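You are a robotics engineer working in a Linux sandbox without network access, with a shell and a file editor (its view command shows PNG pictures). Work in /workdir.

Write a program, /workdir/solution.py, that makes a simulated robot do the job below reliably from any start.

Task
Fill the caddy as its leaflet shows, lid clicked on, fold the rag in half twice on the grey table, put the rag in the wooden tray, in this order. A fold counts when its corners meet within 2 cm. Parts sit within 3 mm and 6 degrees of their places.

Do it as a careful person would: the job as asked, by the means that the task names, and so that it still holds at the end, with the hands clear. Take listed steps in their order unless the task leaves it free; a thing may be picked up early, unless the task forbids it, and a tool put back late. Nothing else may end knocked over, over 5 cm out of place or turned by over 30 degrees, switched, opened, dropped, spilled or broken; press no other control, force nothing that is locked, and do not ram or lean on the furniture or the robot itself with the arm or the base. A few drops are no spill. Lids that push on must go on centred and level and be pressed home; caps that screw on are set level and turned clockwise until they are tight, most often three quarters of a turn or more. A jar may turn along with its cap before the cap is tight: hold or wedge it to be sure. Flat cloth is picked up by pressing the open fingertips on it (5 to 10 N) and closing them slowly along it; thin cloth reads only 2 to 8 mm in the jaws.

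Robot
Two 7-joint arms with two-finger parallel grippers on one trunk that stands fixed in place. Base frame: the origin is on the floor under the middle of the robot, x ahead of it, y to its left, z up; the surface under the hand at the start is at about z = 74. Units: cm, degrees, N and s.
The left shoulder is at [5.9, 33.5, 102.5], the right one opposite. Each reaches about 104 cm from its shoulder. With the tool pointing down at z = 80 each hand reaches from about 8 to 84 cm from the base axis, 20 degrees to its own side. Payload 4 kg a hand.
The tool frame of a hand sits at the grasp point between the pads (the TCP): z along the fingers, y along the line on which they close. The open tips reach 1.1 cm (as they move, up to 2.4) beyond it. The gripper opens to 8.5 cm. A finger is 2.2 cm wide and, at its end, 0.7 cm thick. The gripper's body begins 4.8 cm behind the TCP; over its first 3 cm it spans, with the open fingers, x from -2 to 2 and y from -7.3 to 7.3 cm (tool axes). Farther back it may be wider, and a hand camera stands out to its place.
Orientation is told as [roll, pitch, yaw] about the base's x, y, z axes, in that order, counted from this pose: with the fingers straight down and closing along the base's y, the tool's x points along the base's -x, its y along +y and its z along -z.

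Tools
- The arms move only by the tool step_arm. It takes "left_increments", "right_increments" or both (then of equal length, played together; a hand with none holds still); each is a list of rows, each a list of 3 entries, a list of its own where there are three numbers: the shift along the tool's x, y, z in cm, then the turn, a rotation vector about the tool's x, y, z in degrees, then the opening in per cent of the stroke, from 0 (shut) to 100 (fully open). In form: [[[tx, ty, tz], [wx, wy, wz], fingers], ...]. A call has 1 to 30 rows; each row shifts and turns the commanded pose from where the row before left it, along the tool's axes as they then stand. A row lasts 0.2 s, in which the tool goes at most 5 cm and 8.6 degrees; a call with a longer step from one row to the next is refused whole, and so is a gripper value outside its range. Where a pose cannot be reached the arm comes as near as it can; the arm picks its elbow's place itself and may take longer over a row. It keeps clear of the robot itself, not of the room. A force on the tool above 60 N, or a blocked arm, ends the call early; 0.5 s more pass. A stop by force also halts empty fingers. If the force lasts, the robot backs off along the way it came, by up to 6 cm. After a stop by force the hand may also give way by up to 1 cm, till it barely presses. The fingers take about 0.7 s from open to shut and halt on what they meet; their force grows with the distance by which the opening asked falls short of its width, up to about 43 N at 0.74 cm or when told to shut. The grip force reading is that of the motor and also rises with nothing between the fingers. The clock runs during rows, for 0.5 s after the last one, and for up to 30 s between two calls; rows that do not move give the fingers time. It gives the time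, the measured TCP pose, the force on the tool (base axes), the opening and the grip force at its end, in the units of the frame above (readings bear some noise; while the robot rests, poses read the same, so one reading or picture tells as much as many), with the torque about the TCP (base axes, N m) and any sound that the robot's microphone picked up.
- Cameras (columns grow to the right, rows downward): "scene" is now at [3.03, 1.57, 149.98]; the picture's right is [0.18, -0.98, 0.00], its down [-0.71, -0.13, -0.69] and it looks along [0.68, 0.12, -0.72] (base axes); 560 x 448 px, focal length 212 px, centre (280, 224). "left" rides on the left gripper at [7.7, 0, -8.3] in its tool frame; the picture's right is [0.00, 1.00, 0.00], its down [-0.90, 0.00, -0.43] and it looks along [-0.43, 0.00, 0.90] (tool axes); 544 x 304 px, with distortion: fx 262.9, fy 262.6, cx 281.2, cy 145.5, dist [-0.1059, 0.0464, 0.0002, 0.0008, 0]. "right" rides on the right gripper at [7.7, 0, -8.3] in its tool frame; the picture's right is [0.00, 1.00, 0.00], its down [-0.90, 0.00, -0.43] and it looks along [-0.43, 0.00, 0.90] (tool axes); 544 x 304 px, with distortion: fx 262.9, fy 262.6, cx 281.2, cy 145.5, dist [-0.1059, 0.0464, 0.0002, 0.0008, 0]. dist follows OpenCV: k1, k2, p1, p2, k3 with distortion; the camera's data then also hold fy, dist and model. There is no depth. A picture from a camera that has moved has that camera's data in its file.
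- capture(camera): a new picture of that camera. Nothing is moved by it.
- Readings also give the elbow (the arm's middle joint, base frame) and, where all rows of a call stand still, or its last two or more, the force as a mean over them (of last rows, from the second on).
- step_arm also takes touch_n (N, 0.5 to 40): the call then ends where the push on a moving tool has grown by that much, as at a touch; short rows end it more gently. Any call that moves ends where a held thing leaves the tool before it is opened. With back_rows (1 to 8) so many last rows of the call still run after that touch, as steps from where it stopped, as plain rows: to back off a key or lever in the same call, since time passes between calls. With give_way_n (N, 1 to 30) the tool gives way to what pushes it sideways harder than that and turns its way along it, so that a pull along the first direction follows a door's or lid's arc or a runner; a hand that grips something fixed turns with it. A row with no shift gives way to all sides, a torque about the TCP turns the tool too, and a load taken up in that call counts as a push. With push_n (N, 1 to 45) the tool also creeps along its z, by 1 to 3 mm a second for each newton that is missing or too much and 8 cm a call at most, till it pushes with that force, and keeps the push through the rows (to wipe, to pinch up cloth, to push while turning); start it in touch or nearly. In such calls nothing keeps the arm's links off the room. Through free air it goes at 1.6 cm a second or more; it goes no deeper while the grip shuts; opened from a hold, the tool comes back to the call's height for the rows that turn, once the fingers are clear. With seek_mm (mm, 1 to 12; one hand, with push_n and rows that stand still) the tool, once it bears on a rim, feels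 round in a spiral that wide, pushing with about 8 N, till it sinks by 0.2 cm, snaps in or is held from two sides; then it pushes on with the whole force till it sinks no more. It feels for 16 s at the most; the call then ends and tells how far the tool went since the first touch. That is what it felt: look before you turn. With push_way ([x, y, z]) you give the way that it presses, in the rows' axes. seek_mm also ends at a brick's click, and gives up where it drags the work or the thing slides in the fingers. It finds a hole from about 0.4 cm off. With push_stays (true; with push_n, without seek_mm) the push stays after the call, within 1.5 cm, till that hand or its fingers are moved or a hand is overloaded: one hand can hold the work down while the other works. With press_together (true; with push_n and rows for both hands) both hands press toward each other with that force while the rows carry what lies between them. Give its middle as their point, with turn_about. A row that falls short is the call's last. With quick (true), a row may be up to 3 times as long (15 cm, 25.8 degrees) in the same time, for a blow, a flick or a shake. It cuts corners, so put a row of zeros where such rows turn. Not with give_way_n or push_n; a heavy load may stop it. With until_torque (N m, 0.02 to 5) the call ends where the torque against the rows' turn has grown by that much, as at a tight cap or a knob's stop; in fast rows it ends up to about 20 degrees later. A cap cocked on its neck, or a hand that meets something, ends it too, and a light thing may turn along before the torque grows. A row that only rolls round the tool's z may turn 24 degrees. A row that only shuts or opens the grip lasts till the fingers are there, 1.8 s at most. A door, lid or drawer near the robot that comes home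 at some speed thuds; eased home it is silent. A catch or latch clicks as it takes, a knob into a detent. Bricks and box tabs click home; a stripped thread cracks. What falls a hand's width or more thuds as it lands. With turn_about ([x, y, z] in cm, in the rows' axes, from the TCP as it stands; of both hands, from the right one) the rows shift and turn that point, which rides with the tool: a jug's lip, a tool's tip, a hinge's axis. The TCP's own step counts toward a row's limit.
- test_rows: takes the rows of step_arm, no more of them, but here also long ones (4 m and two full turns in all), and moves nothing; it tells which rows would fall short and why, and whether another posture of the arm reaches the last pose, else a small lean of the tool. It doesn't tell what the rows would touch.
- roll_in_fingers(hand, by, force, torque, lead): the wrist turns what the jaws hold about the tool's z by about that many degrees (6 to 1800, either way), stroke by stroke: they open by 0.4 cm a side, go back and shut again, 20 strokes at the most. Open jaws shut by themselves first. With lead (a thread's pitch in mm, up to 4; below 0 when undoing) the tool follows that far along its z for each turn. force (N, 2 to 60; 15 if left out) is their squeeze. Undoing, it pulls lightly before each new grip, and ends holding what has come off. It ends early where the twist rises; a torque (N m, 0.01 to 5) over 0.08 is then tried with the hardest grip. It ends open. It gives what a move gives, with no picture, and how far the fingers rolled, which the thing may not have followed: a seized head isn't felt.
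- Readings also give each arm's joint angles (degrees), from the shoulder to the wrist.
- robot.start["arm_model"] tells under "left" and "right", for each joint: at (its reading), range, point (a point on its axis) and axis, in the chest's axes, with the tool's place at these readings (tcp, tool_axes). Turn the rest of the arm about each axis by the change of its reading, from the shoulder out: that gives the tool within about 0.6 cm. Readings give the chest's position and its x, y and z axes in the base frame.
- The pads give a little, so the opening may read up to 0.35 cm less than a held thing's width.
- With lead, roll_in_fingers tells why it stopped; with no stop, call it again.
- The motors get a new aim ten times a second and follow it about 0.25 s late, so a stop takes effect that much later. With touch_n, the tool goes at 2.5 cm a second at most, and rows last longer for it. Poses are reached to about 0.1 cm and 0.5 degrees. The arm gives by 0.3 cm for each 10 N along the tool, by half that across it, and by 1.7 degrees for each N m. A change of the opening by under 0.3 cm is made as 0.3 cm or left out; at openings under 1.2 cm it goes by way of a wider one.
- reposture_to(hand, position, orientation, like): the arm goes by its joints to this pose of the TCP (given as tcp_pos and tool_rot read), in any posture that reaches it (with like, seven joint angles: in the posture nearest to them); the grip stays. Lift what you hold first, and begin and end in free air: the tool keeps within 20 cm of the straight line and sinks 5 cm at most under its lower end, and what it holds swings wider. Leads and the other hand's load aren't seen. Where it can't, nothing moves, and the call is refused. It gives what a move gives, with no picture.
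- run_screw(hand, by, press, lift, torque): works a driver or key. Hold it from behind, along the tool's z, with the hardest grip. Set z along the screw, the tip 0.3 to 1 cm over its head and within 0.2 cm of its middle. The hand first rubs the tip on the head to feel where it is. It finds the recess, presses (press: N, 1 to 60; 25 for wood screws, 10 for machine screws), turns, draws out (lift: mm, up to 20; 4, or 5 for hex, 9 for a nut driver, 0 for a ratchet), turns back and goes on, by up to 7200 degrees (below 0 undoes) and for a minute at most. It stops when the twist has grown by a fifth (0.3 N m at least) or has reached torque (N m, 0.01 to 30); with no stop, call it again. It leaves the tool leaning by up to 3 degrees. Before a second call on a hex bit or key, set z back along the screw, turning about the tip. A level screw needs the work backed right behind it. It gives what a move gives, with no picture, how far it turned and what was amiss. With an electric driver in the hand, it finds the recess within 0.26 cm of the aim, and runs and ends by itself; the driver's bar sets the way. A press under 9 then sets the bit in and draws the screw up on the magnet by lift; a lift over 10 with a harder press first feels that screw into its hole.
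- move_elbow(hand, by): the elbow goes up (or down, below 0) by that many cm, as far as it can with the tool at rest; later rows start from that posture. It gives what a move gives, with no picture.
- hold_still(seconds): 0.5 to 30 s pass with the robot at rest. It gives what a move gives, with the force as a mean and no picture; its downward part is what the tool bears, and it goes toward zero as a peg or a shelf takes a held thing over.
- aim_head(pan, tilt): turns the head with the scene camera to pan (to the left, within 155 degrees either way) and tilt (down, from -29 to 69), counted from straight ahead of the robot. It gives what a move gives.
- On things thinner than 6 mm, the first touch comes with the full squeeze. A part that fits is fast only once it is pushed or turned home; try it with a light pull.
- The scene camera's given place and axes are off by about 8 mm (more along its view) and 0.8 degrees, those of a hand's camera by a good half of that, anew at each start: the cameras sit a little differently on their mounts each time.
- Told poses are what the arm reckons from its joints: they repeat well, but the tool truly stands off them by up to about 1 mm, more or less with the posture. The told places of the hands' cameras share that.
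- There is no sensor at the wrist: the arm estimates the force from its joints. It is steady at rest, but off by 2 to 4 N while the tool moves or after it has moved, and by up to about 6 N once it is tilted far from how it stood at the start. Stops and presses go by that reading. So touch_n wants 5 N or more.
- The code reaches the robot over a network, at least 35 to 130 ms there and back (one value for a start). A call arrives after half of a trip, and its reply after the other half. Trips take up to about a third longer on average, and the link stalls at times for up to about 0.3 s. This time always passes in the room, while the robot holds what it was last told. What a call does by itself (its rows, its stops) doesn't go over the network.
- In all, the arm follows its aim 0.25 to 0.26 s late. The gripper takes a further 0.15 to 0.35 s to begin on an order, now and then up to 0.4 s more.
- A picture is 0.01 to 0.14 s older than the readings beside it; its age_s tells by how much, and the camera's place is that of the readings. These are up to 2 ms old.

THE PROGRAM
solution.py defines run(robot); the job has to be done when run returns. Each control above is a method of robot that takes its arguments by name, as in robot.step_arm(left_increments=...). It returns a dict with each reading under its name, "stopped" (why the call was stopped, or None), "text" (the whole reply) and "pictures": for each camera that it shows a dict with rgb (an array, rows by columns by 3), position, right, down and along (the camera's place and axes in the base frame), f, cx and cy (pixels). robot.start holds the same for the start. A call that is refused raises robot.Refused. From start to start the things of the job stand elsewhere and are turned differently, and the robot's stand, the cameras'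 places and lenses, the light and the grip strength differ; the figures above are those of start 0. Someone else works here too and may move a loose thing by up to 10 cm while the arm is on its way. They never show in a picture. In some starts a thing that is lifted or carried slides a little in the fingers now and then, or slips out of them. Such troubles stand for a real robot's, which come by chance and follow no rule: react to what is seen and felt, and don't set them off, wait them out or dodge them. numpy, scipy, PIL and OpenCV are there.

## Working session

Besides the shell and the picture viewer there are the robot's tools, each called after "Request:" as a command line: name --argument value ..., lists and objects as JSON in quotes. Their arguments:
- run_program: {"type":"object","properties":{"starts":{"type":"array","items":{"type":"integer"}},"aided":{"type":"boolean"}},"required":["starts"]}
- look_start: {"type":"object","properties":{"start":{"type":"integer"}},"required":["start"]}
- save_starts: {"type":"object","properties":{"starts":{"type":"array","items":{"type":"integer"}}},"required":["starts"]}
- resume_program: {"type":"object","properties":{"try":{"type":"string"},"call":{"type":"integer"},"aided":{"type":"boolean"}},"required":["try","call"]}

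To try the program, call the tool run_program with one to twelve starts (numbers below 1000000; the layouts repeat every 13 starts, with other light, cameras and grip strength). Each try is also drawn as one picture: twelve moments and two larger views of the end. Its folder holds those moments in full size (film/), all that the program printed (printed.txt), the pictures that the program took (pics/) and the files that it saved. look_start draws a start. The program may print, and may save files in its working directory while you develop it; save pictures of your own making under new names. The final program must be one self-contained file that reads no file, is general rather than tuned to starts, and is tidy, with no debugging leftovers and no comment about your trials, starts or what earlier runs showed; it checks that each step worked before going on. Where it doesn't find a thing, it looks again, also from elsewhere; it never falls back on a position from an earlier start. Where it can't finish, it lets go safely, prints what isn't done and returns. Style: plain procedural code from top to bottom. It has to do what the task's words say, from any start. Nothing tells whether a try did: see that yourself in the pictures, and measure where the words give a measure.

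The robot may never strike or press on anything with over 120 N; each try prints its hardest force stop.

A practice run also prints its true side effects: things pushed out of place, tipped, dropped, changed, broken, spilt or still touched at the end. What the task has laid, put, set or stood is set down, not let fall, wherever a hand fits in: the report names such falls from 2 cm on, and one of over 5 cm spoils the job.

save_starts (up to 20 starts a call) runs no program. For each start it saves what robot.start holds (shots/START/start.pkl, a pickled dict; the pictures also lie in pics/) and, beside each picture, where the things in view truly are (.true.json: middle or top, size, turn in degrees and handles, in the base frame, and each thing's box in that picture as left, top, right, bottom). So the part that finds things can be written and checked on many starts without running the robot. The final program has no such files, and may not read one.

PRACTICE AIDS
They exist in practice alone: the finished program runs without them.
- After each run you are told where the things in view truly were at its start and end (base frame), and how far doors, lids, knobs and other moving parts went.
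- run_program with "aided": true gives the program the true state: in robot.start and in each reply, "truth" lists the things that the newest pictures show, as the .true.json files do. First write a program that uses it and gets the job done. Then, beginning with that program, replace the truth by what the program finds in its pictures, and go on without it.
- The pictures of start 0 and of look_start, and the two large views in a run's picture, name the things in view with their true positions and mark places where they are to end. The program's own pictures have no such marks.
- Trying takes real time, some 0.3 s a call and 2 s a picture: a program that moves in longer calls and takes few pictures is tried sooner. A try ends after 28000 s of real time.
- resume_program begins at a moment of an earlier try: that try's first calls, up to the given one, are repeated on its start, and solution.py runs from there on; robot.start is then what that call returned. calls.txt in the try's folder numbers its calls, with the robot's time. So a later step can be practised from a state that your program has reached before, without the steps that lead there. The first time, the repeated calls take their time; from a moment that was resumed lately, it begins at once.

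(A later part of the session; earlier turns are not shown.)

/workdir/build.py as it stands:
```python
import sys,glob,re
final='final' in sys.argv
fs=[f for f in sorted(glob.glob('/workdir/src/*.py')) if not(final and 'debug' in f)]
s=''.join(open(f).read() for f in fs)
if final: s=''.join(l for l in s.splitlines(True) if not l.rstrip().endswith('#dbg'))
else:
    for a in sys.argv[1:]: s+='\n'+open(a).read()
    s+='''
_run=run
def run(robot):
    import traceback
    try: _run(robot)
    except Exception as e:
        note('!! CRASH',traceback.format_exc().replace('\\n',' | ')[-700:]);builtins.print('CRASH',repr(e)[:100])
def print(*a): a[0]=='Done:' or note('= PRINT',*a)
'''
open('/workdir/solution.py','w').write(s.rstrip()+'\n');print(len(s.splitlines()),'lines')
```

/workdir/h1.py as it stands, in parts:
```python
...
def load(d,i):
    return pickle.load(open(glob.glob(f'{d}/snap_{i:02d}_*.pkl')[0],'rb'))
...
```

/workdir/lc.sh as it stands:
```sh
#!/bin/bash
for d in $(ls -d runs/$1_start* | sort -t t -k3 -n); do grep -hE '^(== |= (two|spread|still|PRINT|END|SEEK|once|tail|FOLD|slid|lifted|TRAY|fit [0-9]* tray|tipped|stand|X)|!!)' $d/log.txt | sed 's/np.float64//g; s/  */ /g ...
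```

Request:
run_program --starts '[211,213,220,218]' --aided true

```text
start 211: the program ran to its end; ended at 549 s after 300 calls; force stops 0; side effects: none; picture: runs/058_start211/film.png
truly, at the start (base frame, cm): paste caddy middle [45.9, -30.1, 75.4], turned -63.0 degrees; paste jar middle [67.7, -31.6, 77.0], turned 69.0 degrees; sponge damper middle [80.6, -36.9, 75.7], turned -163.0 degrees; round brush middle [60.0, -30.7, 75.9], turned -80.0 degrees; jar lid middle [69.1, -44.3, 74.7], turned 120.0 degrees; rag middle [56.0, 3.4, 74.1], its own corners [[40.9, 22.5, 74.1], [40.2, -13.7, 74.1], [70.2, -15.1, 74.1], [70.9, 21.1, 74.3]], 100% lying open; grey table top [65.3, 1.0, 74.0], turned -90.0 degrees; wooden tray top [54.3, 36.5, 74.5], turned -90.0 degrees; brush rest middle [59.6, -29.3, 74.9], turned -80.0 degrees; wooden tray middle [54.3, 36.5, 75.5], turned -90.0 degrees; leaflet middle [83.9, 7.4, 87.3], turned -91.0 degrees
truly, at the end (base frame, cm): paste caddy middle [46.0, -30.1, 75.4], turned -63.0 degrees; paste jar middle [45.6, -24.7, 78.0], turned -64.0 degrees; sponge damper middle [50.0, -33.6, 76.7], turned 76.0 degrees; round brush middle [43.0, -31.8, 76.6], turned -63.0 degrees; jar lid middle [45.6, -24.7, 80.8], turned 31.0 degrees; rag middle [56.0, 3.4, 74.1], its own corners [[40.9, 22.5, 74.1], [40.2, -13.7, 74.1], [70.2, -15.1, 74.1], [70.9, 21.1, 74.3]], 100% lying open; grey table top [65.3, 1.0, 74.0], turned -90.0 degrees; wooden tray top [54.3, 36.5, 74.5], turned -90.0 degrees; brush rest middle [59.7, -29.3, 74.9], turned -81.0 degrees; wooden tray middle [54.3, 36.5, 75.5], turned -90.0 degrees

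start 213: the program ran to its end; ended at 828 s after 443 calls; force stops 0; side effects: pc brush on the floor; picture: runs/058_start213/film.png
truly, at the start (base frame, cm): paste caddy middle [40.8, -48.3, 75.4], turned -2.0 degrees; paste jar middle [63.2, -32.7, 77.0], turned -65.0 degrees; sponge damper middle [71.5, -43.0, 75.7], turned 75.0 degrees; round brush middle [56.3, -37.5, 75.9], turned -87.0 degrees; jar lid middle [55.1, -50.5, 74.7], turned -12.0 degrees; rag middle [49.8, -7.5, 74.1], its own corners [[31.1, 8.1, 74.1], [37.9, -27.4, 74.1], [67.5, -22.7, 74.1], [60.8, 12.9, 74.3]], 100% lying open; grey table top [60.3, -4.0, 74.0], turned -90.0 degrees; wooden tray top [49.3, 31.5, 74.5], turned -90.0 degrees; brush rest middle [56.0, -36.0, 74.9], turned -87.0 degrees; wooden tray middle [49.3, 31.5, 75.5], turned -90.0 degrees; leaflet middle [78.2, 7.6, 87.3], turned -88.0 degrees
truly, at the end (base frame, cm): paste caddy middle [40.8, -48.3, 75.4], turned -2.0 degrees; paste jar middle [36.0, -46.2, 78.0], turned -3.0 degrees; sponge damper middle [45.9, -46.4, 76.7], turned 27.0 degrees; round brush middle [33.1, -75.2, 1.2], turned 10.0 degrees; jar lid middle [36.0, -46.2, 80.8], turned 19.0 degrees; rag middle [49.8, -7.5, 74.1], its own corners [[31.1, 8.1, 74.1], [37.9, -27.4, 74.1], [67.5, -22.7, 74.1], [60.8, 12.9, 74.3]], 100% lying open; grey table top [60.3, -4.0, 74.0], turned -90.0 degrees; wooden tray top [49.3, 31.5, 74.5], turned -90.0 degrees; brush rest middle [56.1, -36.0, 74.9], turned -86.0 degrees; wooden tray middle [49.3, 31.5, 75.5], turned -90.0 degrees

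start 220: the program ran to its end; ended at 530 s after 306 calls; force stops 0; side effects: none; picture: runs/058_start220/film.png
truly, at the start (base frame, cm): paste caddy middle [45.8, -38.8, 75.4], turned -86.0 degrees; paste jar middle [48.4, -21.0, 77.0], turned 62.0 degrees; sponge damper middle [70.3, -26.4, 75.7], turned 23.0 degrees; round brush middle [59.5, -31.5, 75.9], turned -124.0 degrees; jar lid middle [83.8, -26.3, 74.7], turned 64.0 degrees; rag middle [55.8, 4.6, 74.1], its own corners [[40.7, 23.7, 74.1], [40.0, -12.5, 74.1], [70.0, -13.9, 74.1], [70.7, 22.3, 74.3]], 100% lying open; grey table top [65.3, 1.0, 74.0], turned -90.0 degrees; wooden tray top [54.3, 36.5, 74.5], turned -90.0 degrees; brush rest middle [60.2, -30.2, 74.9], turned -124.0 degrees; wooden tray middle [54.3, 36.5, 75.5], turned -90.0 degrees
truly, at the end (base frame, cm): paste caddy middle [45.9, -38.8, 75.4], turned -86.0 degrees; paste jar middle [47.6, -33.6, 78.0], turned -86.0 degrees; sponge damper middle [48.1, -43.7, 76.7], turned -30.0 degrees; round brush middle [42.5, -39.1, 76.6], turned -86.0 degrees; jar lid middle [47.6, -33.6, 80.8], turned -92.0 degrees; rag middle [55.8, 4.6, 74.1], its own corners [[40.7, 23.7, 74.1], [40.0, -12.5, 74.1], [70.0, -13.9, 74.1], [70.7, 22.3, 74.3]], 100% lying open; grey table top [65.3, 1.0, 74.0], turned -90.0 degrees; wooden tray top [54.3, 36.5, 74.5], turned -90.0 degrees; brush rest middle [60.6, -30.1, 74.9], turned -123.0 degrees; wooden tray middle [54.3, 36.5, 75.5], turned -90.0 degrees

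start 218: the program ran to its end; ended at 539 s after 300 calls; force stops 0; side effects: none; picture: runs/058_start218/film.png
truly, at the start (base frame, cm): paste caddy middle [40.3, -34.6, 75.4], turned -56.0 degrees; paste jar middle [64.2, -27.8, 77.0], turned -100.0 degrees; sponge damper middle [69.5, -37.4, 75.7], turned -107.0 degrees; round brush middle [54.0, -28.5, 75.9], turned -90.0 degrees; jar lid middle [59.9, -37.3, 74.7], turned -167.0 degrees; rag middle [48.5, 6.7, 74.1], its own corners [[32.5, 25.1, 74.1], [33.6, -11.1, 74.1], [63.6, -11.1, 74.1], [62.5, 25.1, 74.3]], 100% lying open; grey table top [60.3, 6.0, 74.0], turned -90.0 degrees; wooden tray top [49.3, 41.5, 74.5], turned -90.0 degrees; leaflet middle [77.8, 0.9, 87.3], turned -91.0 degrees; brush rest middle [53.8, -27.0, 74.9], turned -90.0 degrees; wooden tray middle [49.3, 41.5, 75.5], turned -90.0 degrees
truly, at the end (base frame, cm): paste caddy middle [40.3, -34.6, 75.4], turned -56.0 degrees; paste jar middle [39.3, -29.3, 78.0], turned -58.0 degrees; sponge damper middle [44.8, -37.7, 76.7], turned -66.0 degrees; round brush middle [37.6, -36.5, 76.6], turned -56.0 degrees; jar lid middle [39.3, -29.3, 80.8], turned -19.0 degrees; rag middle [48.5, 6.7, 74.1], its own corners [[32.5, 25.1, 74.1], [33.6, -11.1, 74.1], [63.6, -11.1, 74.1], [62.5, 25.1, 74.3]], 100% lying open; grey table top [60.3, 6.0, 74.0], turned -90.0 degrees; wooden tray top [49.3, 41.5, 74.5], turned -90.0 degrees; brush rest middle [55.9, -24.3, 74.9], turned -62.0 degrees; wooden tray middle [49.3, 41.5, 75.5], turned -90.0 degrees
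```

```bash
cd /workdir && ./lc.sh 058 120 | grep -E '==|PRINT|END|!!|tipped|stand brush' | grep -vE 'enough|test drop|CRASH' | uniq -c | cut -c6-; for s in 213 218; do echo; awk '/plan brush/{p=1} p' runs/058_start$s/log.txt | grep -vE 'picture' | head -34 | cut -c1-130 | sed 's/ J\[.*//' | tail -24; done
```

```text
 1 == start 211
 1 = PRINT drop at [48.45 -20.48 83.53]
 1 = tipped 13 jar 1.83 err [-0.02 0.1 0.09] tilt 90 at 49 true 90 139.0 [73.0, 79.9]
 1 = PRINT drop at [50.88 -32.47 82.94]
 1 = tipped 35 lid 2.01 err [-0.02 0.1 0.01] tilt 28 at 28 true 29 126.0 [73.9, 77.8]
 1 = PRINT drop at [44.07 -30.12 86.67]
 1 = PRINT drop at [40.38 -26.51 84.84]
 1 = stand brush [-6.5 180. 0. ] 4.027316553617032 [-2.56 4.93 0. 0. 0. 0.2 ]
 1 = END jar [0.01 0.1 -0. ] -1.0 lid [-4.99 2.1 1. ] damper [-0.07 -0.02 -0. ] brush [0.15 -0.04 -0. ] 0.0
 1 == start 213
 1 = PRINT drop at [49.04 -36.53 87.86]
 1 = PRINT drop at [42.9 -47.32 82.83]
 1 = tipped 25 lid 1.95 err [0.06 -0.01 0.08] tilt 10 at -175 true 15 -38.0 [74.7, 78.0]
 1 = PRINT drop at [52.67 -44.01 81.92]
 1 = PRINT drop at [35.15 -51.56 84.91]
 8 = PRINT Trying again: the brush cannot be found
 1 !! GAVE UP the brush is not in its place
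 1 = PRINT Stopped: the brush is not in its place. Not done: filling the caddy, the first fold, the second fold, putting th
 1 == start 218
 1 = PRINT drop at [42.4 -31.77 83.61]
 1 = tipped 13 jar 1.77 err [0.02 0.07 0.02] tilt 92 at -56 true 90 -146.0 [73.0, 80.0]
 1 !! t=126.9 | r [44.57 -19.06 84.72] [0.1 11.7 140.4] F[0.5 -0.2 0.0] w3.92 J[40 27 16 116 6 33 -70] stopped in row 10 (r
 1 = PRINT Trying again: stopped in row 10 (right hand): the held thing left the tool; the commanded pose is now the measur
 1 = tipped 17 jar 1.89 err [-0.09 0.09 -0.05] tilt 92 at -41 true 90 -131.0 [73.1, 79.9]
 1 = PRINT Trying again: the fingers met something beside the lid
 1 = PRINT drop at [44.53 -33.21 80.67]
 1 = tipped 37 lid 1.94 err [0.06 0. 0.1 ] tilt 11 at 91 true 13 -164.0 [74.9, 77.6]
 1 = PRINT drop at [55.47 -37.01 81.96]
 1 = PRINT drop at [41.47 -30. 84.84]
 1 = END jar [0.05 0.13 -0. ] -2.0 lid [-4.95 2.13 1. ] damper [0.09 -0. -0. ] brush [0.07 0.1 -0. ] 0.0
 1 == start 220
 1 = PRINT drop at [47.2 -24.54 83.64]
 1 = PRINT drop at [55.6 -31.42 80.9 ]
 1 = tipped 25 lid 1.90 err [0.01 0.07 0.08] tilt 20 at 112 true 17 168.0 [73.7, 77.1]
 1 = PRINT drop at [59.2 -31.95 82.07]
 1 = tipped 36 damper 1.45 err [-0.06 0.15 0.27] tilt 1 at 30 true 0 59.0 [76.5, 80.0]
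 1 = PRINT drop at [52.12 -37.31 84.97]
 1 = END jar [-0.07 0.06 -0. ] 0.0 lid [-5.07 2.06 1. ] damper [0.04 -0.15 -0. ] brush [0.06 -0.01 -0. ] 0.0

= PRINT Trying again: test drop
  t=349.4  | r [35.15 -51.56 84.91] [0.0 -0.2 178.0] F[0.3 -0.4 -0.6] w8.52
  t=351.0  | r [35.12 -51.63 91.99] [0.0 -0.1 178.0] F[0.5 0.7 -0.7] w8.52
  t=352.9  | r [39.98 -41.93 107.93] [-0.1 0.2 -179.8] F[-1.3 0.6 -1.1] w8.52
  t=355.1  | r [38.72 -47.43 104.24] [0.0 9.6 156.8] F[-0.3 2.1 0.6] w8.52
= fit 41 caddy  0.66 err [ 0.03 -0.02  0.  ] -0.2
  t=359.8  | r [37.02 -33.4 118.65] [0.0 -0.1 -90.2] F[-1.4 -1.3 -0.7] w8.52
  t=362.5  | r [57.37 -33.22 118.69] [1.9 -0.2 -89.7] F[-0.7 -0.5 -1.2] w8.52
  t=367.3  | r [47.11 -47.8 113.86] [0.3 0.4 -89.9] F[0.2 -0.1 0.6] w8.52
  t=372.3  | r [49.05 -27.1 109.01] [-0.1 -0.4 -90.1] F[-1.1 -0.4 0.7] w8.52
  t=379.4  | r [65.99 -40.48 104.19] [0.0 0.0 179.8] F[-1.1 0.0 0.9] w8.52
  t=386.1  | r [44.02 -43.46 104.25] [0.0 0.1 179.8] F[1.9 -0.7 1.8] w8.52
  t=394.6  | r [53.06 -45.0 102.25] [-0.1 0.0 -90.0] F[-1.2 0.7 0.1] w8.52
= PRINT Trying again: the brush cannot be found
  t=402.1  | r [53.08 -44.97 102.22] [-0.1 0.0 -90.0] F[-1.0 0.7 0.3] w8.52
  t=403.6  | r [53.02 -44.99 109.31] [0.0 0.0 -90.0] F[-0.3 -0.4 -1.8] w8.52
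  t=406.4  | r [39.99 -42.04 107.97] [0.0 -0.1 -180.0] F[0.0 -0.7 -0.2] w8.52
  t=408.9  | r [38.67 -47.4 104.29] [-0.4 10.1 156.6] F[0.9 0.0 2.3] w8.52
= fit 49 caddy  0.64 err [ 0.05 -0.01  0.  ] -0.2
  t=413.8  | r [36.96 -33.35 118.66] [0.0 -0.2 -89.9] F[0.2 0.4 -0.9] w8.52
  t=416.4  | r [57.53 -33.24 118.62] [1.7 -0.3 -89.7] F[-2.1 1.5 0.6] w8.52
  t=421.0  | r [47.01 -47.88 113.89] [0.4 0.3 -90.0] F[0.2 2.0 1.5] w8.52
  t=426.9  | r [49.12 -27.3 109.16] [0.1 0.1 -90.2] F[-0.3 1.8 0.6] w8.52
  t=433.6  | r [66.02 -40.36 104.11] [0.2 -0.2 179.9] F[-1.0 0.3 1.3] w8.52

  t=488.8  | r [56.53 -26.23 78.63] [0.3 0.2 112.6] F[-0.5 1.0 0.5] w1.31
  t=491.3  | r [41.42 -30.0 84.87] [-0.2 0.1 120.5] F[-0.2 0.7 0.7] w1.31
  t=493.7  | r [41.47 -30.0 84.84] [0.0 0.0 120.1] F[-0.5 1.1 0.2] w8.0
= PRINT drop at [ 41.47 -30.    84.84]
= PRINT Trying again: test drop
  t=495.4  | r [41.47 -30.0 84.84] [0.0 0.0 120.1] F[-0.4 1.0 0.1] w8.51
  t=497.0  | r [41.42 -30.02 91.85] [-0.1 0.0 120.1] F[-0.1 -0.3 -0.5] w8.51
  t=499.1  | r [40.01 -42.05 108.04] [0.0 0.3 -179.7] F[-0.3 1.0 -0.5] w8.51
  t=501.3  | r [38.02 -34.46 104.31] [0.2 9.6 178.2] F[0.0 0.6 0.1] w8.51
= fit 54 caddy  0.65 err [ 0.03 -0.1   0.  ] -0.0
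  t=505.6  | r [36.78 -19.13 118.71] [0.3 -0.2 -89.8] F[-0.6 -0.5 -0.4] w8.51
  t=508.3  | r [56.23 -19.72 118.61] [3.2 0.7 -89.8] F[-0.9 0.8 0.8] w8.51
= fit 56 brush search 0.78 err [0.09 0.04 0.  ] 0.1
= plan brush [  2.46 123.13   0.   123.96]
  t=515.5  | r [52.75 -25.62 88.51] [-0.3 -0.3 123.1] F[-0.2 0.1 1.4] w3.44
= fit 57 brush  0.92 err [-0.08 -0.06  0.  ] -0.5
  t=517.7  | r [52.59 -25.76 79.56] [0.3 0.0 122.3] F[-0.2 0.2 0.5] w3.44
  t=519.7 {'touch_n': 8} | r [52.75 -25.61 76.78] [0.1 0.0 122.4] F[-1.7 0.8 5.6] w3.44
  t=522.6  | r [52.92 -25.51 76.88] [-0.2 0.4 122.4] F[-1.2 1.0 6.5] w1.36
  t=523.8  | r [52.76 -25.64 77.77] [0.0 0.1 122.4] F[-0.8 -0.5 -0.2] w1.36
  t=526.9  | r [34.35 -31.76 85.11] [0.1 -0.1 124.0] F[-0.3 0.0 0.2] w1.36
= fit 58 brush held 0.77 err [-0.01  0.05  0.18] -0.0 slip [ 0.07 -0.02 -0.34]
= fit 58 caddy  0.61 err [-0.03 -0.02  0.  ] -0.0
  t=529.4  | r [37.41 -36.41 85.12] [-0.3 0.0 124.1] F[-0.4 0.2 -0.3] w1.36
```

```bash
cd /workdir && python3 - <<'E'
import glob,pickle
last=None
for f in sorted(glob.glob('runs/058_start218/snap_*.pkl')):
    r=pickle.load(open(f,'rb'))[1];T={t['name']:t for t in r.get('truth',[])};t=T.get('brush rest')
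    if t and (t['centre'],t['yaw'])!=last: last=t['centre'],t['yaw'];print(f.split('/')[-1],r['clock'],last,{k:T[k]['centre'] for k in T if k in('paste jar','round brush','jar lid','sponge damper')})
E
grep -nE 'stand|t=(1[2-9][0-9]|2[01][0-9])\.' runs/058_start218/log.txt | cut -c1-125 | sed 's/ J\[.*//' | head -40
```

```text
snap_01_find_rag_roughly.pkl 18.6 ([53.8, -27.0, 74.9], -90.0) {'paste jar': [64.2, -27.8, 77.0], 'sponge damper': [69.5, -37.4, 75.7], 'round brush': [54.0, -28.5, 75.9], 'jar lid': [59.9, -37.3, 74.7]}
snap_10_find_caddy_again.pkl 83.2 ([56.1, -25.7, 74.9], -68.0) {'paste jar': [51.2, -30.0, 76.5], 'sponge damper': [69.5, -37.4, 75.7], 'round brush': [56.7, -27.3, 75.9], 'jar lid': [59.9, -37.3, 74.7]}
snap_29_find_caddy_again.pkl 283.4 ([55.9, -24.7, 74.9], -67.0) {'paste jar': [39.2, -29.3, 78.0], 'sponge damper': [69.5, -37.4, 75.7], 'round brush': [56.5, -26.3, 75.9], 'jar lid': [59.9, -37.3, 74.7]}
snap_34_find_caddy_again.pkl 322.5 ([55.9, -24.5, 74.9], -67.0) {'paste jar': [39.2, -29.3, 78.0], 'sponge damper': [69.5, -37.4, 75.7], 'round brush': [56.5, -26.3, 75.9], 'jar lid': [44.5, -33.1, 76.2]}
snap_58_line_up.pkl 527.9 ([55.9, -24.3, 74.9], -62.0) {'paste jar': [39.3, -29.3, 78.0], 'sponge damper': [44.8, -37.7, 76.7], 'round brush': [34.4, -31.8, 82.9], 'jar lid': [39.3, -29.3, 80.8]}
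54:= stand jar [126.     0.   140.16  64.  ] [ 44.85 -19.2   77.  ]
57:  t=120.7 {'touch_n': 8} | r [51.31 -29.88 78.18] [-0.1 -0.1 125.9] F[-0.8 0.3 1.6] w7.52
58:  t=123.2  | r [51.3 -29.88 78.19] [-0.1 -0.1 125.9] F[-0.8 0.3 1.8] w4.93
59:  t=124.5  | r [51.32 -29.88 79.4] [-0.1 -0.1 125.9] F[-0.3 -0.2 -0.8] w4.93
60:!!  t=126.9  | r [44.57 -19.06 84.72] [0.1 11.7 140.4] F[0.5 -0.2 0.0] w3.92
62:  t=129.4  | r [51.2 -29.92 88.66] [-0.2 -0.1 125.8] F[-0.2 0.3 0.6] w3.55
63:  t=131.4  | r [51.24 -29.92 88.7] [-0.2 -0.1 125.9] F[0.2 0.2 0.1] w5.57
64:  t=133.1  | r [51.22 -29.91 95.7] [-0.2 -0.1 125.9] F[0.3 0.8 1.3] w5.57
65:  t=135.8  | r [40.0 -41.94 107.97] [0.2 -0.2 179.8] F[0.3 1.2 0.5] w5.57
66:  t=138.8  | r [37.92 -34.57 104.34] [-0.2 10.0 178.4] F[0.6 1.2 0.8] w5.57
69:  t=144.1  | r [47.46 -24.37 98.52] [-0.1 -15.4 -55.4] F[-0.5 1.0 0.6] w5.57
71:  t=149.3  | r [57.81 -29.3 98.49] [-0.3 -15.0 -175.1] F[-0.1 0.5 -0.3] w5.57
73:  t=154.6  | r [48.33 -35.95 98.58] [-0.3 -15.2 64.4] F[0.2 0.4 1.8] w5.57
76:= stand jar [138.   -24.   140.16  64.  ] [ 44.85 -19.2   77.  ]
77:  t=174.8  | r [44.95 -19.4 89.83] [0.3 0.0 138.0] F[-1.1 0.2 1.2] w7.55
78:  t=176.1  | r [46.63 -21.0 81.82] [-0.3 -24.2 138.2] F[-0.9 -0.8 0.8] w7.55
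79:  t=178.4 {'touch_n': 8} | r [45.41 -19.86 77.83] [0.1 -23.9 138.0] F[0.4 -0.6 1.8] w7.55
80:  t=180.8  | r [45.42 -19.86 77.84] [0.1 -23.9 138.0] F[0.4 -0.8 2.1] w4.93
81:  t=181.9  | r [45.39 -19.88 79.1] [0.1 -23.9 138.0] F[0.0 -0.5 -0.1] w4.93
82:  t=185.3  | r [43.82 -18.23 81.72] [-0.2 63.8 139.7] F[2.0 1.2 -2.8] w4.93
83:  t=188.3 {'touch_n': 6} | r [43.82 -18.34 77.73] [-0.3 63.9 139.6] F[1.8 2.4 -0.9] w4.93
84:  t=190.1  | r [43.82 -18.33 77.73] [-0.3 63.9 139.6] F[1.2 2.4 -1.5] w6.96
85:  t=193.1  | r [40.27 -15.4 81.92] [-0.3 63.9 139.6] F[1.5 1.7 -2.7] w6.96
86:  t=195.8  | r [44.95 -19.18 93.47] [0.2 0.3 140.1] F[-0.9 0.4 0.4] w6.96
87:  t=201.1  | r [39.71 -14.87 98.52] [0.2 -14.5 -39.5] F[-0.2 0.5 0.1] w6.96
89:  t=206.4  | r [51.06 -16.99 98.58] [0.2 -15.2 -160.2] F[-1.5 0.0 -0.1] w6.96
91:  t=211.6  | r [43.74 -25.79 98.56] [-0.2 -15.2 80.1] F[-0.1 -0.4 1.2] w6.96
94:  t=214.6  | r [45.11 -22.83 89.01] [0.0 -27.8 95.4] F[1.0 0.0 2.9] w6.96
180:= stand lid [108.     0.   270.16 -10.52] [ 44.85 -19.2   74.7 ]
```

```bash
cd /workdir && python3 build.py final && awk 'length>120{print FILENAME": "FNR}' solution.py; grep -nE 'note|#dbg|peek|open\(|pickle' solution.py; python3 -m pyflakes solution.py 2>&1 | head; python3 -c "
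import ast,re
s=open('solution.py').read();t=ast.parse(s)
for n in t.body:
    names=[n.name] if isinstance(n,(ast.FunctionDef,ast.ClassDef)) else [x.id for a in getattr(n,'targets',[]) for x in ast.walk(a) if isinstance(x,ast.Name)]
    for k in names:
        if len(re.findall(r'\b'+k+r'\b',s))<2: print('unused',k)
"; diff final_v2.py solution.py | grep -c '^>' ; cat score.py
```

```text
1507 lines
892:def lower_and_open():
913:    lower_and_open()
950:    lower_and_open()
1143:    """The spread rag's corners and its shape; also notes the table's edge and the tray.
1479:        lower_and_open()
python3.13: No module named pyflakes
unused run
113
import sys,numpy as np
# rows: start | caddy x y yaw | jar x y yaw | damper x y | brush x y yaw | corners x y *4
for l in sys.stdin:
    if not l.strip(): continue
    k,c,j,d,b,r=[np.array(p.split(),float) for p in l.split('|')]
    a=np.radians(c[2]);R=np.array([[np.cos(a),np.sin(a)],[-np.sin(a),np.cos(a)]])
    e=[np.linalg.norm(R@(p[:2]-c[:2])-q) for p,q in((j,(-5,2)),(d,(5,2)),(b,(0,-3.4)))];r=r.reshape(4,2)
    print(int(k[0]),'jar %.2f damper %.2f brush %.2f'%tuple(e),'yaw',j[2]-c[2],b[2]-c[2],'gap %.1f'%max(np.linalg.norm(p-q) for p in r for q in r))
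```

Request:
run_program --starts '[114,115,116,117,118,119,120,121,122,123,124,125]'

```text
start 114: the program ran to its end; ended at 352 s after 181 calls; force stops 0; side effects: none; picture: runs/059_start114/film.png
truly, at the start (base frame, cm): paste caddy middle [40.3, -34.6, 75.4], turned -56.0 degrees; paste jar middle [64.2, -27.8, 77.0], turned -100.0 degrees; sponge damper middle [69.5, -37.4, 75.7], turned -107.0 degrees; round brush middle [54.0, -28.5, 75.9], turned -90.0 degrees; jar lid middle [59.9, -37.3, 74.7], turned -167.0 degrees; rag middle [48.5, 6.7, 74.1], its own corners [[32.5, 25.1, 74.1], [33.6, -11.1, 74.1], [63.6, -11.1, 74.1], [62.5, 25.1, 74.3]], 100% lying open; grey table top [60.3, 6.0, 74.0], turned -90.0 degrees; wooden tray top [49.3, 41.5, 74.5], turned -90.0 degrees; brush rest middle [53.8, -27.0, 74.9], turned -90.0 degrees; leaflet middle [77.8, 0.9, 87.3], turned -91.0 degrees; wooden tray middle [49.3, 41.5, 75.5], turned -90.0 degrees
truly, at the end (base frame, cm): paste caddy middle [40.3, -34.6, 75.4], turned -56.0 degrees; paste jar middle [39.2, -29.3, 78.0], turned -56.0 degrees; sponge damper middle [44.7, -37.6, 76.7], turned -112.0 degrees; round brush middle [37.6, -36.7, 76.6], turned -57.0 degrees; jar lid middle [39.2, -29.3, 80.8], turned -159.0 degrees; rag middle [49.2, 41.8, 75.2], its own corners [[40.4, 34.3, 74.9], [41.2, 34.6, 74.6], [40.5, 35.0, 74.6], [41.0, 35.0, 74.8]], 25% lying open; grey table top [60.3, 6.0, 74.0], turned -90.0 degrees; wooden tray top [49.3, 41.5, 74.5], turned -90.0 degrees; brush rest middle [53.9, -27.0, 74.9], turned -90.0 degrees; wooden tray middle [49.3, 41.5, 75.5], turned -90.0 degrees
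Done: filling the caddy
Done: the first fold
Done: the second fold
Done: putting the rag in the tray

start 115: the program ran to its end; ended at 352 s after 181 calls; force stops 0; side effects: none; picture: runs/059_start115/film.png
truly, at the start (base frame, cm): paste caddy middle [36.8, -35.0, 75.4], turned 83.0 degrees; paste jar middle [55.7, -26.0, 77.0], turned 168.0 degrees; sponge damper middle [61.2, -40.3, 75.7], turned -16.0 degrees; round brush middle [51.5, -38.7, 75.9], turned -89.0 degrees; jar lid middle [64.6, -29.1, 74.7], turned -86.0 degrees; rag middle [45.3, -2.2, 74.1], its own corners [[29.1, 16.0, 74.1], [30.6, -20.2, 74.1], [60.6, -19.8, 74.1], [59.1, 16.3, 74.3]], 100% lying open; grey table top [55.3, -4.0, 74.0], turned -90.0 degrees; wooden tray top [44.3, 31.5, 74.5], turned -90.0 degrees; brush rest middle [51.3, -37.2, 74.9], turned -89.0 degrees; leaflet middle [72.6, 8.0, 87.3], turned -89.0 degrees; wooden tray middle [44.3, 31.5, 75.5], turned -90.0 degrees
truly, at the end (base frame, cm): paste caddy middle [36.9, -35.0, 75.4], turned 83.0 degrees; paste jar middle [34.3, -39.7, 78.0], turned 81.0 degrees; sponge damper middle [35.6, -29.7, 76.7], turned 33.0 degrees; round brush middle [40.2, -35.3, 76.6], turned 83.0 degrees; jar lid middle [34.3, -39.7, 80.8], turned 4.0 degrees; rag middle [44.1, 31.5, 75.0], its own corners [[35.1, 24.6, 75.0], [35.4, 25.2, 74.6], [34.8, 25.5, 74.7], [35.7, 25.1, 74.9]], 26% lying open; grey table top [55.3, -4.0, 74.0], turned -90.0 degrees; wooden tray top [44.3, 31.5, 74.5], turned -90.0 degrees; wooden tray middle [44.3, 31.5, 75.5], turned -90.0 degrees; brush rest middle [51.4, -37.2, 74.9], turned -88.0 degrees
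truly, parts that move: light switch rocker turns from -7 (shut) to 7 (open) degrees: 7 at the start, 7 to 7 on the way, 7 at the end
Done: filling the caddy
Done: the first fold
Done: the second fold
Done: putting the rag in the tray

start 116: the program ran to its end; ended at 370 s after 180 calls; force stops 0; side effects: none; picture: runs/059_start116/film.png
truly, at the start (base frame, cm): paste caddy middle [45.8, -38.8, 75.4], turned -86.0 degrees; paste jar middle [48.4, -21.0, 77.0], turned 62.0 degrees; sponge damper middle [70.3, -26.4, 75.7], turned 23.0 degrees; round brush middle [59.5, -31.5, 75.9], turned -124.0 degrees; jar lid middle [83.8, -26.3, 74.7], turned 64.0 degrees; rag middle [55.8, 4.6, 74.1], its own corners [[40.7, 23.7, 74.1], [40.0, -12.5, 74.1], [70.0, -13.9, 74.1], [70.7, 22.3, 74.3]], 100% lying open; grey table top [65.3, 1.0, 74.0], turned -90.0 degrees; wooden tray top [54.3, 36.5, 74.5], turned -90.0 degrees; brush rest middle [60.2, -30.2, 74.9], turned -124.0 degrees
truly, at the end (base frame, cm): paste caddy middle [46.0, -38.8, 75.4], turned -87.0 degrees; paste jar middle [47.8, -33.7, 78.0], turned -85.0 degrees; sponge damper middle [48.3, -43.7, 76.7], turned 33.0 degrees; round brush middle [42.6, -39.0, 76.6], turned -87.0 degrees; jar lid middle [47.8, -33.7, 80.8], turned 44.0 degrees; rag middle [54.1, 36.9, 75.1], its own corners [[44.9, 30.1, 74.9], [45.6, 30.3, 74.6], [44.8, 30.8, 74.7], [45.6, 30.3, 74.8]], 26% lying open; grey table top [65.3, 1.0, 74.0], turned -90.0 degrees; wooden tray top [54.3, 36.5, 74.5], turned -90.0 degrees; brush rest middle [60.3, -30.2, 74.9], turned -124.0 degrees; wooden tray middle [54.3, 36.5, 75.5], turned -90.0 degrees
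Done: filling the caddy
Done: the first fold
Done: the second fold
Done: putting the rag in the tray

start 117: the program ran to its end; ended at 356 s after 183 calls; force stops 0; side effects: none; picture: runs/059_start117/film.png
truly, at the start (base frame, cm): paste caddy middle [49.2, -24.7, 75.4], turned -88.0 degrees; paste jar middle [71.3, -11.2, 77.0], turned 64.0 degrees; sponge damper middle [70.8, -19.3, 75.7], turned -79.0 degrees; round brush middle [60.2, -26.9, 75.9], turned -76.0 degrees; jar lid middle [80.4, -25.3, 74.7], turned -108.0 degrees; rag middle [59.5, 10.2, 74.1], its own corners [[44.0, 29.0, 74.1], [44.1, -7.2, 74.1], [74.1, -8.0, 74.1], [74.0, 28.2, 74.3]], 100% lying open; grey table top [70.3, 11.0, 74.0], turned -90.0 degrees; wooden tray top [59.3, 46.5, 74.5], turned -90.0 degrees; brush rest middle [59.7, -25.4, 74.9], turned -76.0 degrees
truly, at the end (base frame, cm): paste caddy middle [49.2, -24.5, 75.4], turned -88.0 degrees; paste jar middle [51.1, -19.4, 78.0], turned -88.0 degrees; sponge damper middle [51.3, -29.4, 76.7], turned 71.0 degrees; round brush middle [45.9, -24.7, 76.6], turned -88.0 degrees; jar lid middle [51.1, -19.4, 80.8], turned -99.0 degrees; rag middle [58.5, 46.8, 75.0], its own corners [[48.8, 40.5, 75.0], [49.4, 40.8, 74.6], [48.6, 41.3, 74.7], [49.6, 41.1, 74.9]], 27% lying open; grey table top [70.3, 11.0, 74.0], turned -90.0 degrees; wooden tray top [59.3, 46.4, 74.5], turned -90.0 degrees; brush rest middle [59.7, -25.4, 74.9], turned -76.0 degrees
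truly, parts that move: light switch rocker turns from -7 (shut) to 7 (open) degrees: 7 at the start, 7 to 7 on the way, 7 at the end
Done: filling the caddy
Done: the first fold
Done: the second fold
Done: putting the rag in the tray

start 118: the program ran to its end; ended at 400 s after 209 calls; force stops 0; side effects: none; picture: runs/059_start118/film.png
truly, at the start (base frame, cm): paste caddy middle [46.6, -33.9, 75.4], turned 108.0 degrees; paste jar middle [66.6, -29.0, 77.0], turned 3.0 degrees; sponge damper middle [69.1, -40.0, 75.7], turned -18.0 degrees; round brush middle [59.5, -38.6, 75.9], turned -86.0 degrees; jar lid middle [70.6, -48.4, 74.7], turned 173.0 degrees; rag middle [56.9, -2.7, 74.1], its own corners [[40.3, 15.1, 74.1], [42.6, -21.0, 74.1], [72.6, -20.0, 74.1], [70.3, 16.2, 74.3]], 100% lying open; grey table top [65.3, -4.0, 74.0], turned -90.0 degrees; wooden tray top [54.3, 31.5, 74.5], turned -90.0 degrees; brush rest middle [59.2, -37.1, 74.9], turned -86.0 degrees
truly, at the end (base frame, cm): paste caddy middle [46.6, -33.8, 75.4], turned 108.0 degrees; paste jar middle [46.2, -39.2, 78.0], turned 109.0 degrees; sponge damper middle [43.2, -29.7, 76.7], turned -38.0 degrees; round brush middle [49.8, -32.8, 76.6], turned 108.0 degrees; jar lid middle [46.2, -39.2, 80.8], turned -167.0 degrees; rag middle [54.2, 31.8, 75.0], its own corners [[45.1, 25.1, 75.0], [45.5, 25.2, 74.6], [44.8, 25.6, 74.7], [45.8, 25.5, 74.9]], 26% lying open; grey table top [65.3, -4.0, 74.0], turned -90.0 degrees; wooden tray top [54.3, 31.5, 74.5], turned -90.0 degrees; brush rest middle [59.2, -37.1, 74.9], turned -86.0 degrees; wooden tray middle [54.3, 31.5, 75.5], turned -90.0 degrees
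truly, parts that move: light switch rocker turns from -7 (shut) to 7 (open) degrees: 7 at the start, 7 to 7 on the way, 7 at the end
Trying again: the fingers met something beside the jar
Done: filling the caddy
Done: the first fold
Done: the second fold
Done: putting the rag in the tray

start 119: the program ran to its end; ended at 351 s after 182 calls; force stops 0; side effects: none; picture: runs/059_start119/film.png
truly, at the start (base frame, cm): paste caddy middle [48.2, -24.1, 75.4], turned -96.0 degrees; paste jar middle [66.5, -21.1, 77.0], turned 37.0 degrees; sponge damper middle [75.7, -18.0, 75.7], turned 22.0 degrees; round brush middle [59.0, -21.1, 75.9], turned -84.0 degrees; jar lid middle [76.2, -33.6, 74.7], turned 78.0 degrees; rag middle [54.5, 4.2, 74.1], its own corners [[40.5, 24.2, 74.1], [37.8, -12.0, 74.1], [67.6, -15.1, 74.1], [70.4, 21.0, 74.3]], 100% lying open; grey table top [65.3, 6.0, 74.0], turned -90.0 degrees; wooden tray top [54.3, 41.5, 74.5], turned -90.0 degrees; brush rest middle [58.6, -19.6, 74.9], turned -84.0 degrees; wooden tray middle [54.3, 41.5, 75.5], turned -90.0 degrees; leaflet middle [84.1, 16.4, 87.3], turned -86.0 degrees
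truly, at the end (base frame, cm): paste caddy middle [48.2, -24.1, 75.4], turned -96.0 degrees; paste jar middle [50.8, -19.3, 78.0], turned -95.0 degrees; sponge damper middle [49.8, -29.3, 76.7], turned 42.0 degrees; round brush middle [44.9, -23.8, 76.6], turned -96.0 degrees; jar lid middle [50.8, -19.3, 80.8], turned 98.0 degrees; rag middle [54.0, 41.9, 75.0], its own corners [[45.2, 34.8, 75.0], [45.6, 35.0, 74.6], [44.8, 35.2, 74.7], [45.7, 35.6, 74.9]], 26% lying open; grey table top [65.3, 6.0, 74.0], turned -90.0 degrees; wooden tray top [54.3, 41.5, 74.5], turned -90.0 degrees; brush rest middle [58.6, -19.6, 74.9], turned -84.0 degrees; wooden tray middle [54.3, 41.5, 75.5], turned -90.0 degrees
Done: filling the caddy
Done: the first fold
Done: the second fold
Done: putting the rag in the tray

start 120: the program ran to its end; ended at 491 s after 248 calls; force stops 0; side effects: none; picture: runs/059_start120/film.png
truly, at the start (base frame, cm): paste caddy middle [45.9, -30.1, 75.4], turned -63.0 degrees; paste jar middle [67.7, -31.6, 77.0], turned 69.0 degrees; sponge damper middle [80.6, -36.9, 75.7], turned -163.0 degrees; round brush middle [60.0, -30.7, 75.9], turned -80.0 degrees; jar lid middle [69.1, -44.3, 74.7], turned 120.0 degrees; rag middle [56.0, 3.4, 74.1], its own corners [[40.9, 22.5, 74.1], [40.2, -13.7, 74.1], [70.2, -15.1, 74.1], [70.9, 21.1, 74.3]], 100% lying open; grey table top [65.3, 1.0, 74.0], turned -90.0 degrees; wooden tray top [54.3, 36.5, 74.5], turned -90.0 degrees; brush rest middle [59.6, -29.3, 74.9], turned -80.0 degrees; leaflet middle [83.9, 7.4, 87.3], turned -91.0 degrees; wooden tray middle [54.3, 36.5, 75.5], turned -90.0 degrees
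truly, at the end (base frame, cm): paste caddy middle [45.4, -30.5, 75.4], turned -62.0 degrees; paste jar middle [44.8, -25.1, 78.0], turned -60.0 degrees; sponge damper middle [49.6, -33.9, 76.7], turned 167.0 degrees; round brush middle [42.5, -32.1, 76.6], turned -62.0 degrees; jar lid middle [44.8, -25.1, 80.8], turned 139.0 degrees; rag middle [53.5, 36.8, 75.0], its own corners [[44.4, 29.5, 75.0], [45.3, 29.9, 74.6], [44.4, 30.3, 74.7], [44.9, 30.6, 74.9]], 26% lying open; grey table top [65.3, 1.0, 74.0], turned -90.0 degrees; wooden tray top [54.3, 36.5, 74.5], turned -90.0 degrees; brush rest middle [59.6, -29.3, 74.9], turned -80.0 degrees; wooden tray middle [54.3, 36.5, 75.5], turned -90.0 degrees
truly, parts that move: light switch rocker turns from -7 (shut) to 7 (open) degrees: 7 at the start, 7 to 7 on the way, 7 at the end
Trying again: stopped in row 5 (right hand): the held thing left the tool; the commanded pose is now the measured one
Trying again: stopped in row 6 (right hand): the held thing left the tool; the commanded pose is now the measured one
Done: filling the caddy
Done: the first fold
Done: the second fold
Done: putting the rag in the tray

start 121: the program ran to its end; ended at 381 s after 198 calls; force stops 0; side effects: none; picture: runs/059_start121/film.png
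truly, at the start (base frame, cm): paste caddy middle [37.7, -38.2, 75.4], turned 91.0 degrees; paste jar middle [52.9, -26.2, 77.0], turned 166.0 degrees; sponge damper middle [58.3, -37.6, 75.7], turned -145.0 degrees; round brush middle [50.0, -41.5, 75.9], turned -89.0 degrees; jar lid middle [68.3, -46.8, 74.7], turned -25.0 degrees; rag middle [51.4, -1.0, 74.1], its own corners [[34.8, 16.9, 74.1], [37.0, -19.3, 74.1], [67.1, -18.3, 74.1], [64.8, 17.8, 74.3]], 100% lying open; grey table top [60.3, -4.0, 74.0], turned -90.0 degrees; wooden tray top [49.3, 31.5, 74.5], turned -90.0 degrees; brush rest middle [49.8, -40.0, 74.9], turned -89.0 degrees; wooden tray middle [49.3, 31.5, 75.5], turned -90.0 degrees; leaflet middle [78.1, 3.1, 87.3], turned -92.0 degrees
truly, at the end (base frame, cm): paste caddy middle [37.6, -38.2, 75.4], turned 92.0 degrees; paste jar middle [35.9, -43.3, 78.0], turned 90.0 degrees; sponge damper middle [35.5, -33.3, 76.7], turned 174.0 degrees; round brush middle [41.1, -38.1, 76.6], turned 92.0 degrees; jar lid middle [35.9, -43.3, 80.8], turned -35.0 degrees; rag middle [49.1, 31.4, 75.1], its own corners [[39.9, 24.7, 74.9], [40.4, 25.0, 74.6], [39.8, 25.5, 74.7], [40.7, 25.0, 74.8]], 25% lying open; grey table top [60.3, -4.0, 74.0], turned -90.0 degrees; wooden tray top [49.3, 31.5, 74.5], turned -90.0 degrees; brush rest middle [49.9, -40.0, 74.9], turned -89.0 degrees; wooden tray middle [49.3, 31.5, 75.5], turned -90.0 degrees
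truly, parts that move: light switch rocker turns from -7 (shut) to 7 (open) degrees: 7 at the start, 7 to 7 on the way, 7 at the end
Done: filling the caddy
Done: the first fold
Done: the second fold
Done: putting the rag in the tray

start 122: the program ran to its end; ended at 359 s after 181 calls; force stops 0; side effects: none; picture: runs/059_start122/film.png
truly, at the start (base frame, cm): paste caddy middle [40.8, -48.3, 75.4], turned -2.0 degrees; paste jar middle [63.2, -32.7, 77.0], turned -65.0 degrees; sponge damper middle [71.5, -43.1, 75.7], turned 75.0 degrees; round brush middle [56.2, -37.5, 75.9], turned -87.0 degrees; jar lid middle [55.1, -50.5, 74.7], turned -12.0 degrees; rag middle [49.8, -7.5, 74.1], its own corners [[31.1, 8.1, 74.1], [37.8, -27.5, 74.1], [67.5, -22.7, 74.1], [60.8, 12.9, 74.3]], 100% lying open; grey table top [60.3, -4.0, 74.0], turned -90.0 degrees; wooden tray top [49.3, 31.5, 74.5], turned -90.0 degrees; brush rest middle [56.0, -36.0, 74.9], turned -87.0 degrees
truly, at the end (base frame, cm): paste caddy middle [40.8, -48.4, 75.4], turned -2.0 degrees; paste jar middle [35.9, -46.3, 78.0], turned -3.0 degrees; sponge damper middle [45.9, -46.5, 76.7], turned 65.0 degrees; round brush middle [40.9, -51.8, 76.6], turned -2.0 degrees; jar lid middle [35.9, -46.3, 80.8], turned -62.0 degrees; rag middle [48.8, 31.9, 75.1], its own corners [[39.5, 25.0, 75.0], [40.4, 25.2, 74.6], [39.5, 25.7, 74.7], [40.1, 25.5, 74.9]], 27% lying open; grey table top [60.3, -4.0, 74.0], turned -90.0 degrees; wooden tray top [49.3, 31.5, 74.5], turned -90.0 degrees; brush rest middle [56.0, -36.0, 74.9], turned -87.0 degrees; wooden tray middle [49.3, 31.5, 75.5], turned -90.0 degrees
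truly, parts that move: light switch rocker turns from -7 (shut) to 7 (open) degrees: 7 at the start, 7 to 7 on the way, 7 at the end
Done: filling the caddy
Done: the first fold
Done: the second fold
Done: putting the rag in the tray

start 123: the program ran to its end; ended at 356 s after 180 calls; force stops 0; side effects: none; picture: runs/059_start123/film.png
truly, at the start (base frame, cm): paste caddy middle [34.9, -36.4, 75.4], turned -76.0 degrees; paste jar middle [56.5, -43.9, 77.0], turned 159.0 degrees; sponge damper middle [48.9, -49.3, 75.7], turned 84.0 degrees; round brush middle [51.8, -30.7, 75.9], turned -109.0 degrees; jar lid middle [70.3, -31.9, 74.7], turned -17.0 degrees; rag middle [46.5, -6.0, 74.1], its own corners [[30.4, 12.3, 74.1], [31.6, -23.9, 74.1], [61.6, -23.8, 74.1], [60.4, 12.5, 74.3]], 100% lying open; grey table top [55.3, -4.0, 74.0], turned -90.0 degrees; wooden tray top [44.3, 31.5, 74.5], turned -90.0 degrees; leaflet middle [72.6, 1.4, 87.3], turned -87.0 degrees; brush rest middle [52.1, -29.2, 74.9], turned -109.0 degrees; wooden tray middle [44.3, 31.5, 75.5], turned -90.0 degrees
truly, at the end (base frame, cm): paste caddy middle [34.9, -36.4, 75.4], turned -76.0 degrees; paste jar middle [35.6, -31.0, 78.0], turned -77.0 degrees; sponge damper middle [38.2, -40.7, 76.7], turned 74.0 degrees; round brush middle [31.6, -37.2, 76.6], turned -75.0 degrees; jar lid middle [35.6, -31.0, 80.8], turned 83.0 degrees; rag middle [43.9, 31.6, 75.0], its own corners [[34.9, 24.6, 74.9], [35.3, 25.3, 74.6], [34.8, 25.6, 74.7], [35.4, 25.3, 74.8]], 26% lying open; grey table top [55.3, -4.0, 74.0], turned -90.0 degrees; wooden tray top [44.3, 31.5, 74.5], turned -90.0 degrees; wooden tray middle [44.3, 31.5, 75.5],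 turned -90.0 degrees; brush rest middle [52.1, -29.2, 74.9], turned -109.0 degrees
truly, parts that move: light switch rocker turns from -7 (shut) to 7 (open) degrees: 7 at the start, 7 to 7 on the way, 7 at the end
Done: filling the caddy
Done: the first fold
Done: the second fold
Done: putting the rag in the tray

start 124: the program ran to its end; ended at 385 s after 203 calls; force stops 0; side effects: none; picture: runs/059_start124/film.png
truly, at the start (base frame, cm): paste caddy middle [42.2, -37.1, 75.4], turned -98.0 degrees; paste jar middle [69.2, -37.2, 77.0], turned -102.0 degrees; sponge damper middle [78.5, -35.5, 75.7], turned 82.0 degrees; round brush middle [60.6, -34.1, 75.9], turned -71.0 degrees; jar lid middle [68.1, -47.2, 74.7], turned -97.0 degrees; rag middle [50.2, -5.3, 74.1], its own corners [[36.8, 15.0, 74.1], [33.0, -21.0, 74.1], [62.8, -24.9, 74.1], [66.5, 11.0, 74.3]], 100% lying open; grey table top [60.3, -4.0, 74.0], turned -90.0 degrees; wooden tray top [49.3, 31.5, 74.5], turned -90.0 degrees; brush rest middle [59.9, -32.8, 74.9], turned -71.0 degrees; leaflet middle [77.3, -3.6, 87.3], turned -91.0 degrees
truly, at the end (base frame, cm): paste caddy middle [42.3, -37.2, 75.4], turned -98.0 degrees; paste jar middle [45.1, -32.5, 78.0], turned -98.0 degrees; sponge damper middle [43.6, -42.5, 76.7], turned 172.0 degrees; round brush middle [39.0, -36.7, 76.6], turned -98.0 degrees; jar lid middle [45.1, -32.5, 80.8], turned -87.0 degrees; rag middle [48.8, 32.1, 75.0], its own corners [[39.4, 25.3, 74.9], [40.7, 25.0, 74.6], [39.8, 25.5, 74.7], [40.3, 25.5, 74.9]], 25% lying open; grey table top [60.3, -4.0, 74.0], turned -90.0 degrees; wooden tray top [49.3, 31.5, 74.5], turned -90.0 degrees; wooden tray middle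 [49.3, 31.5, 75.5], turned -90.0 degrees; brush rest middle [60.1, -32.7, 74.9], turned -71.0 degrees
truly, parts that move: light switch rocker turns from -7 (shut) to 7 (open) degrees: 7 at the start, 7 to 7 on the way, 7 at the end
Done: filling the caddy
Done: the first fold
Done: the second fold
Done: putting the rag in the tray

start 125: the program ran to its end; ended at 399 s after 216 calls; force stops 0; side effects: none; picture: runs/059_start125/film.png
truly, at the start (base frame, cm): paste caddy middle [46.1, -33.7, 75.4], turned 92.0 degrees; paste jar middle [72.5, -24.0, 77.0], turned 106.0 degrees; sponge damper middle [58.5, -22.7, 75.7], turned -50.0 degrees; round brush middle [64.3, -35.4, 75.9], turned -94.0 degrees; jar lid middle [85.3, -22.6, 74.7], turned 16.0 degrees; rag middle [56.3, 2.5, 74.1], its own corners [[40.9, 21.4, 74.1], [40.8, -14.8, 74.1], [70.8, -15.8, 74.1], [70.9, 20.4, 74.3]], 100% lying open; grey table top [65.3, 1.0, 74.0], turned -90.0 degrees; wooden tray top [54.3, 36.5, 74.5], turned -90.0 degrees; brush rest middle [64.3, -33.9, 74.9], turned -94.0 degrees; leaflet middle [83.0, 8.5, 87.3], turned -92.0 degrees; wooden tray middle [54.3, 36.5, 75.5], turned -90.0 degrees
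truly, at the end (base frame, cm): paste caddy middle [46.3, -33.4, 75.4], turned 92.0 degrees; paste jar middle [44.5, -38.5, 78.0], turned 93.0 degrees; sponge damper middle [44.2, -28.4, 76.7], turned -9.0 degrees; round brush middle [49.7, -33.4, 76.6], turned 92.0 degrees; jar lid middle [44.5, -38.5, 80.8], turned -25.0 degrees; rag middle [53.6, 36.9, 75.0], its own corners [[43.8, 30.8, 75.0], [45.1, 30.5, 74.6], [44.2, 31.0, 74.7], [44.7, 31.0, 74.9]], 26% lying open; grey table top [65.3, 1.0, 74.0], turned -90.0 degrees; wooden tray top [54.3, 36.5, 74.5], turned -90.0 degrees; brush rest middle [64.3, -33.9, 74.9], turned -94.0 degrees; wooden tray middle [54.3, 36.5, 75.5], turned -90.0 degrees
truly, parts that move: light switch rocker turns from -7 (shut) to 7 (open) degrees: 7 at the start, 7 to 7 on the way, 7 at the end
Done: filling the caddy
Done: the first fold
Done: the second fold
Done: putting the rag in the tray
```

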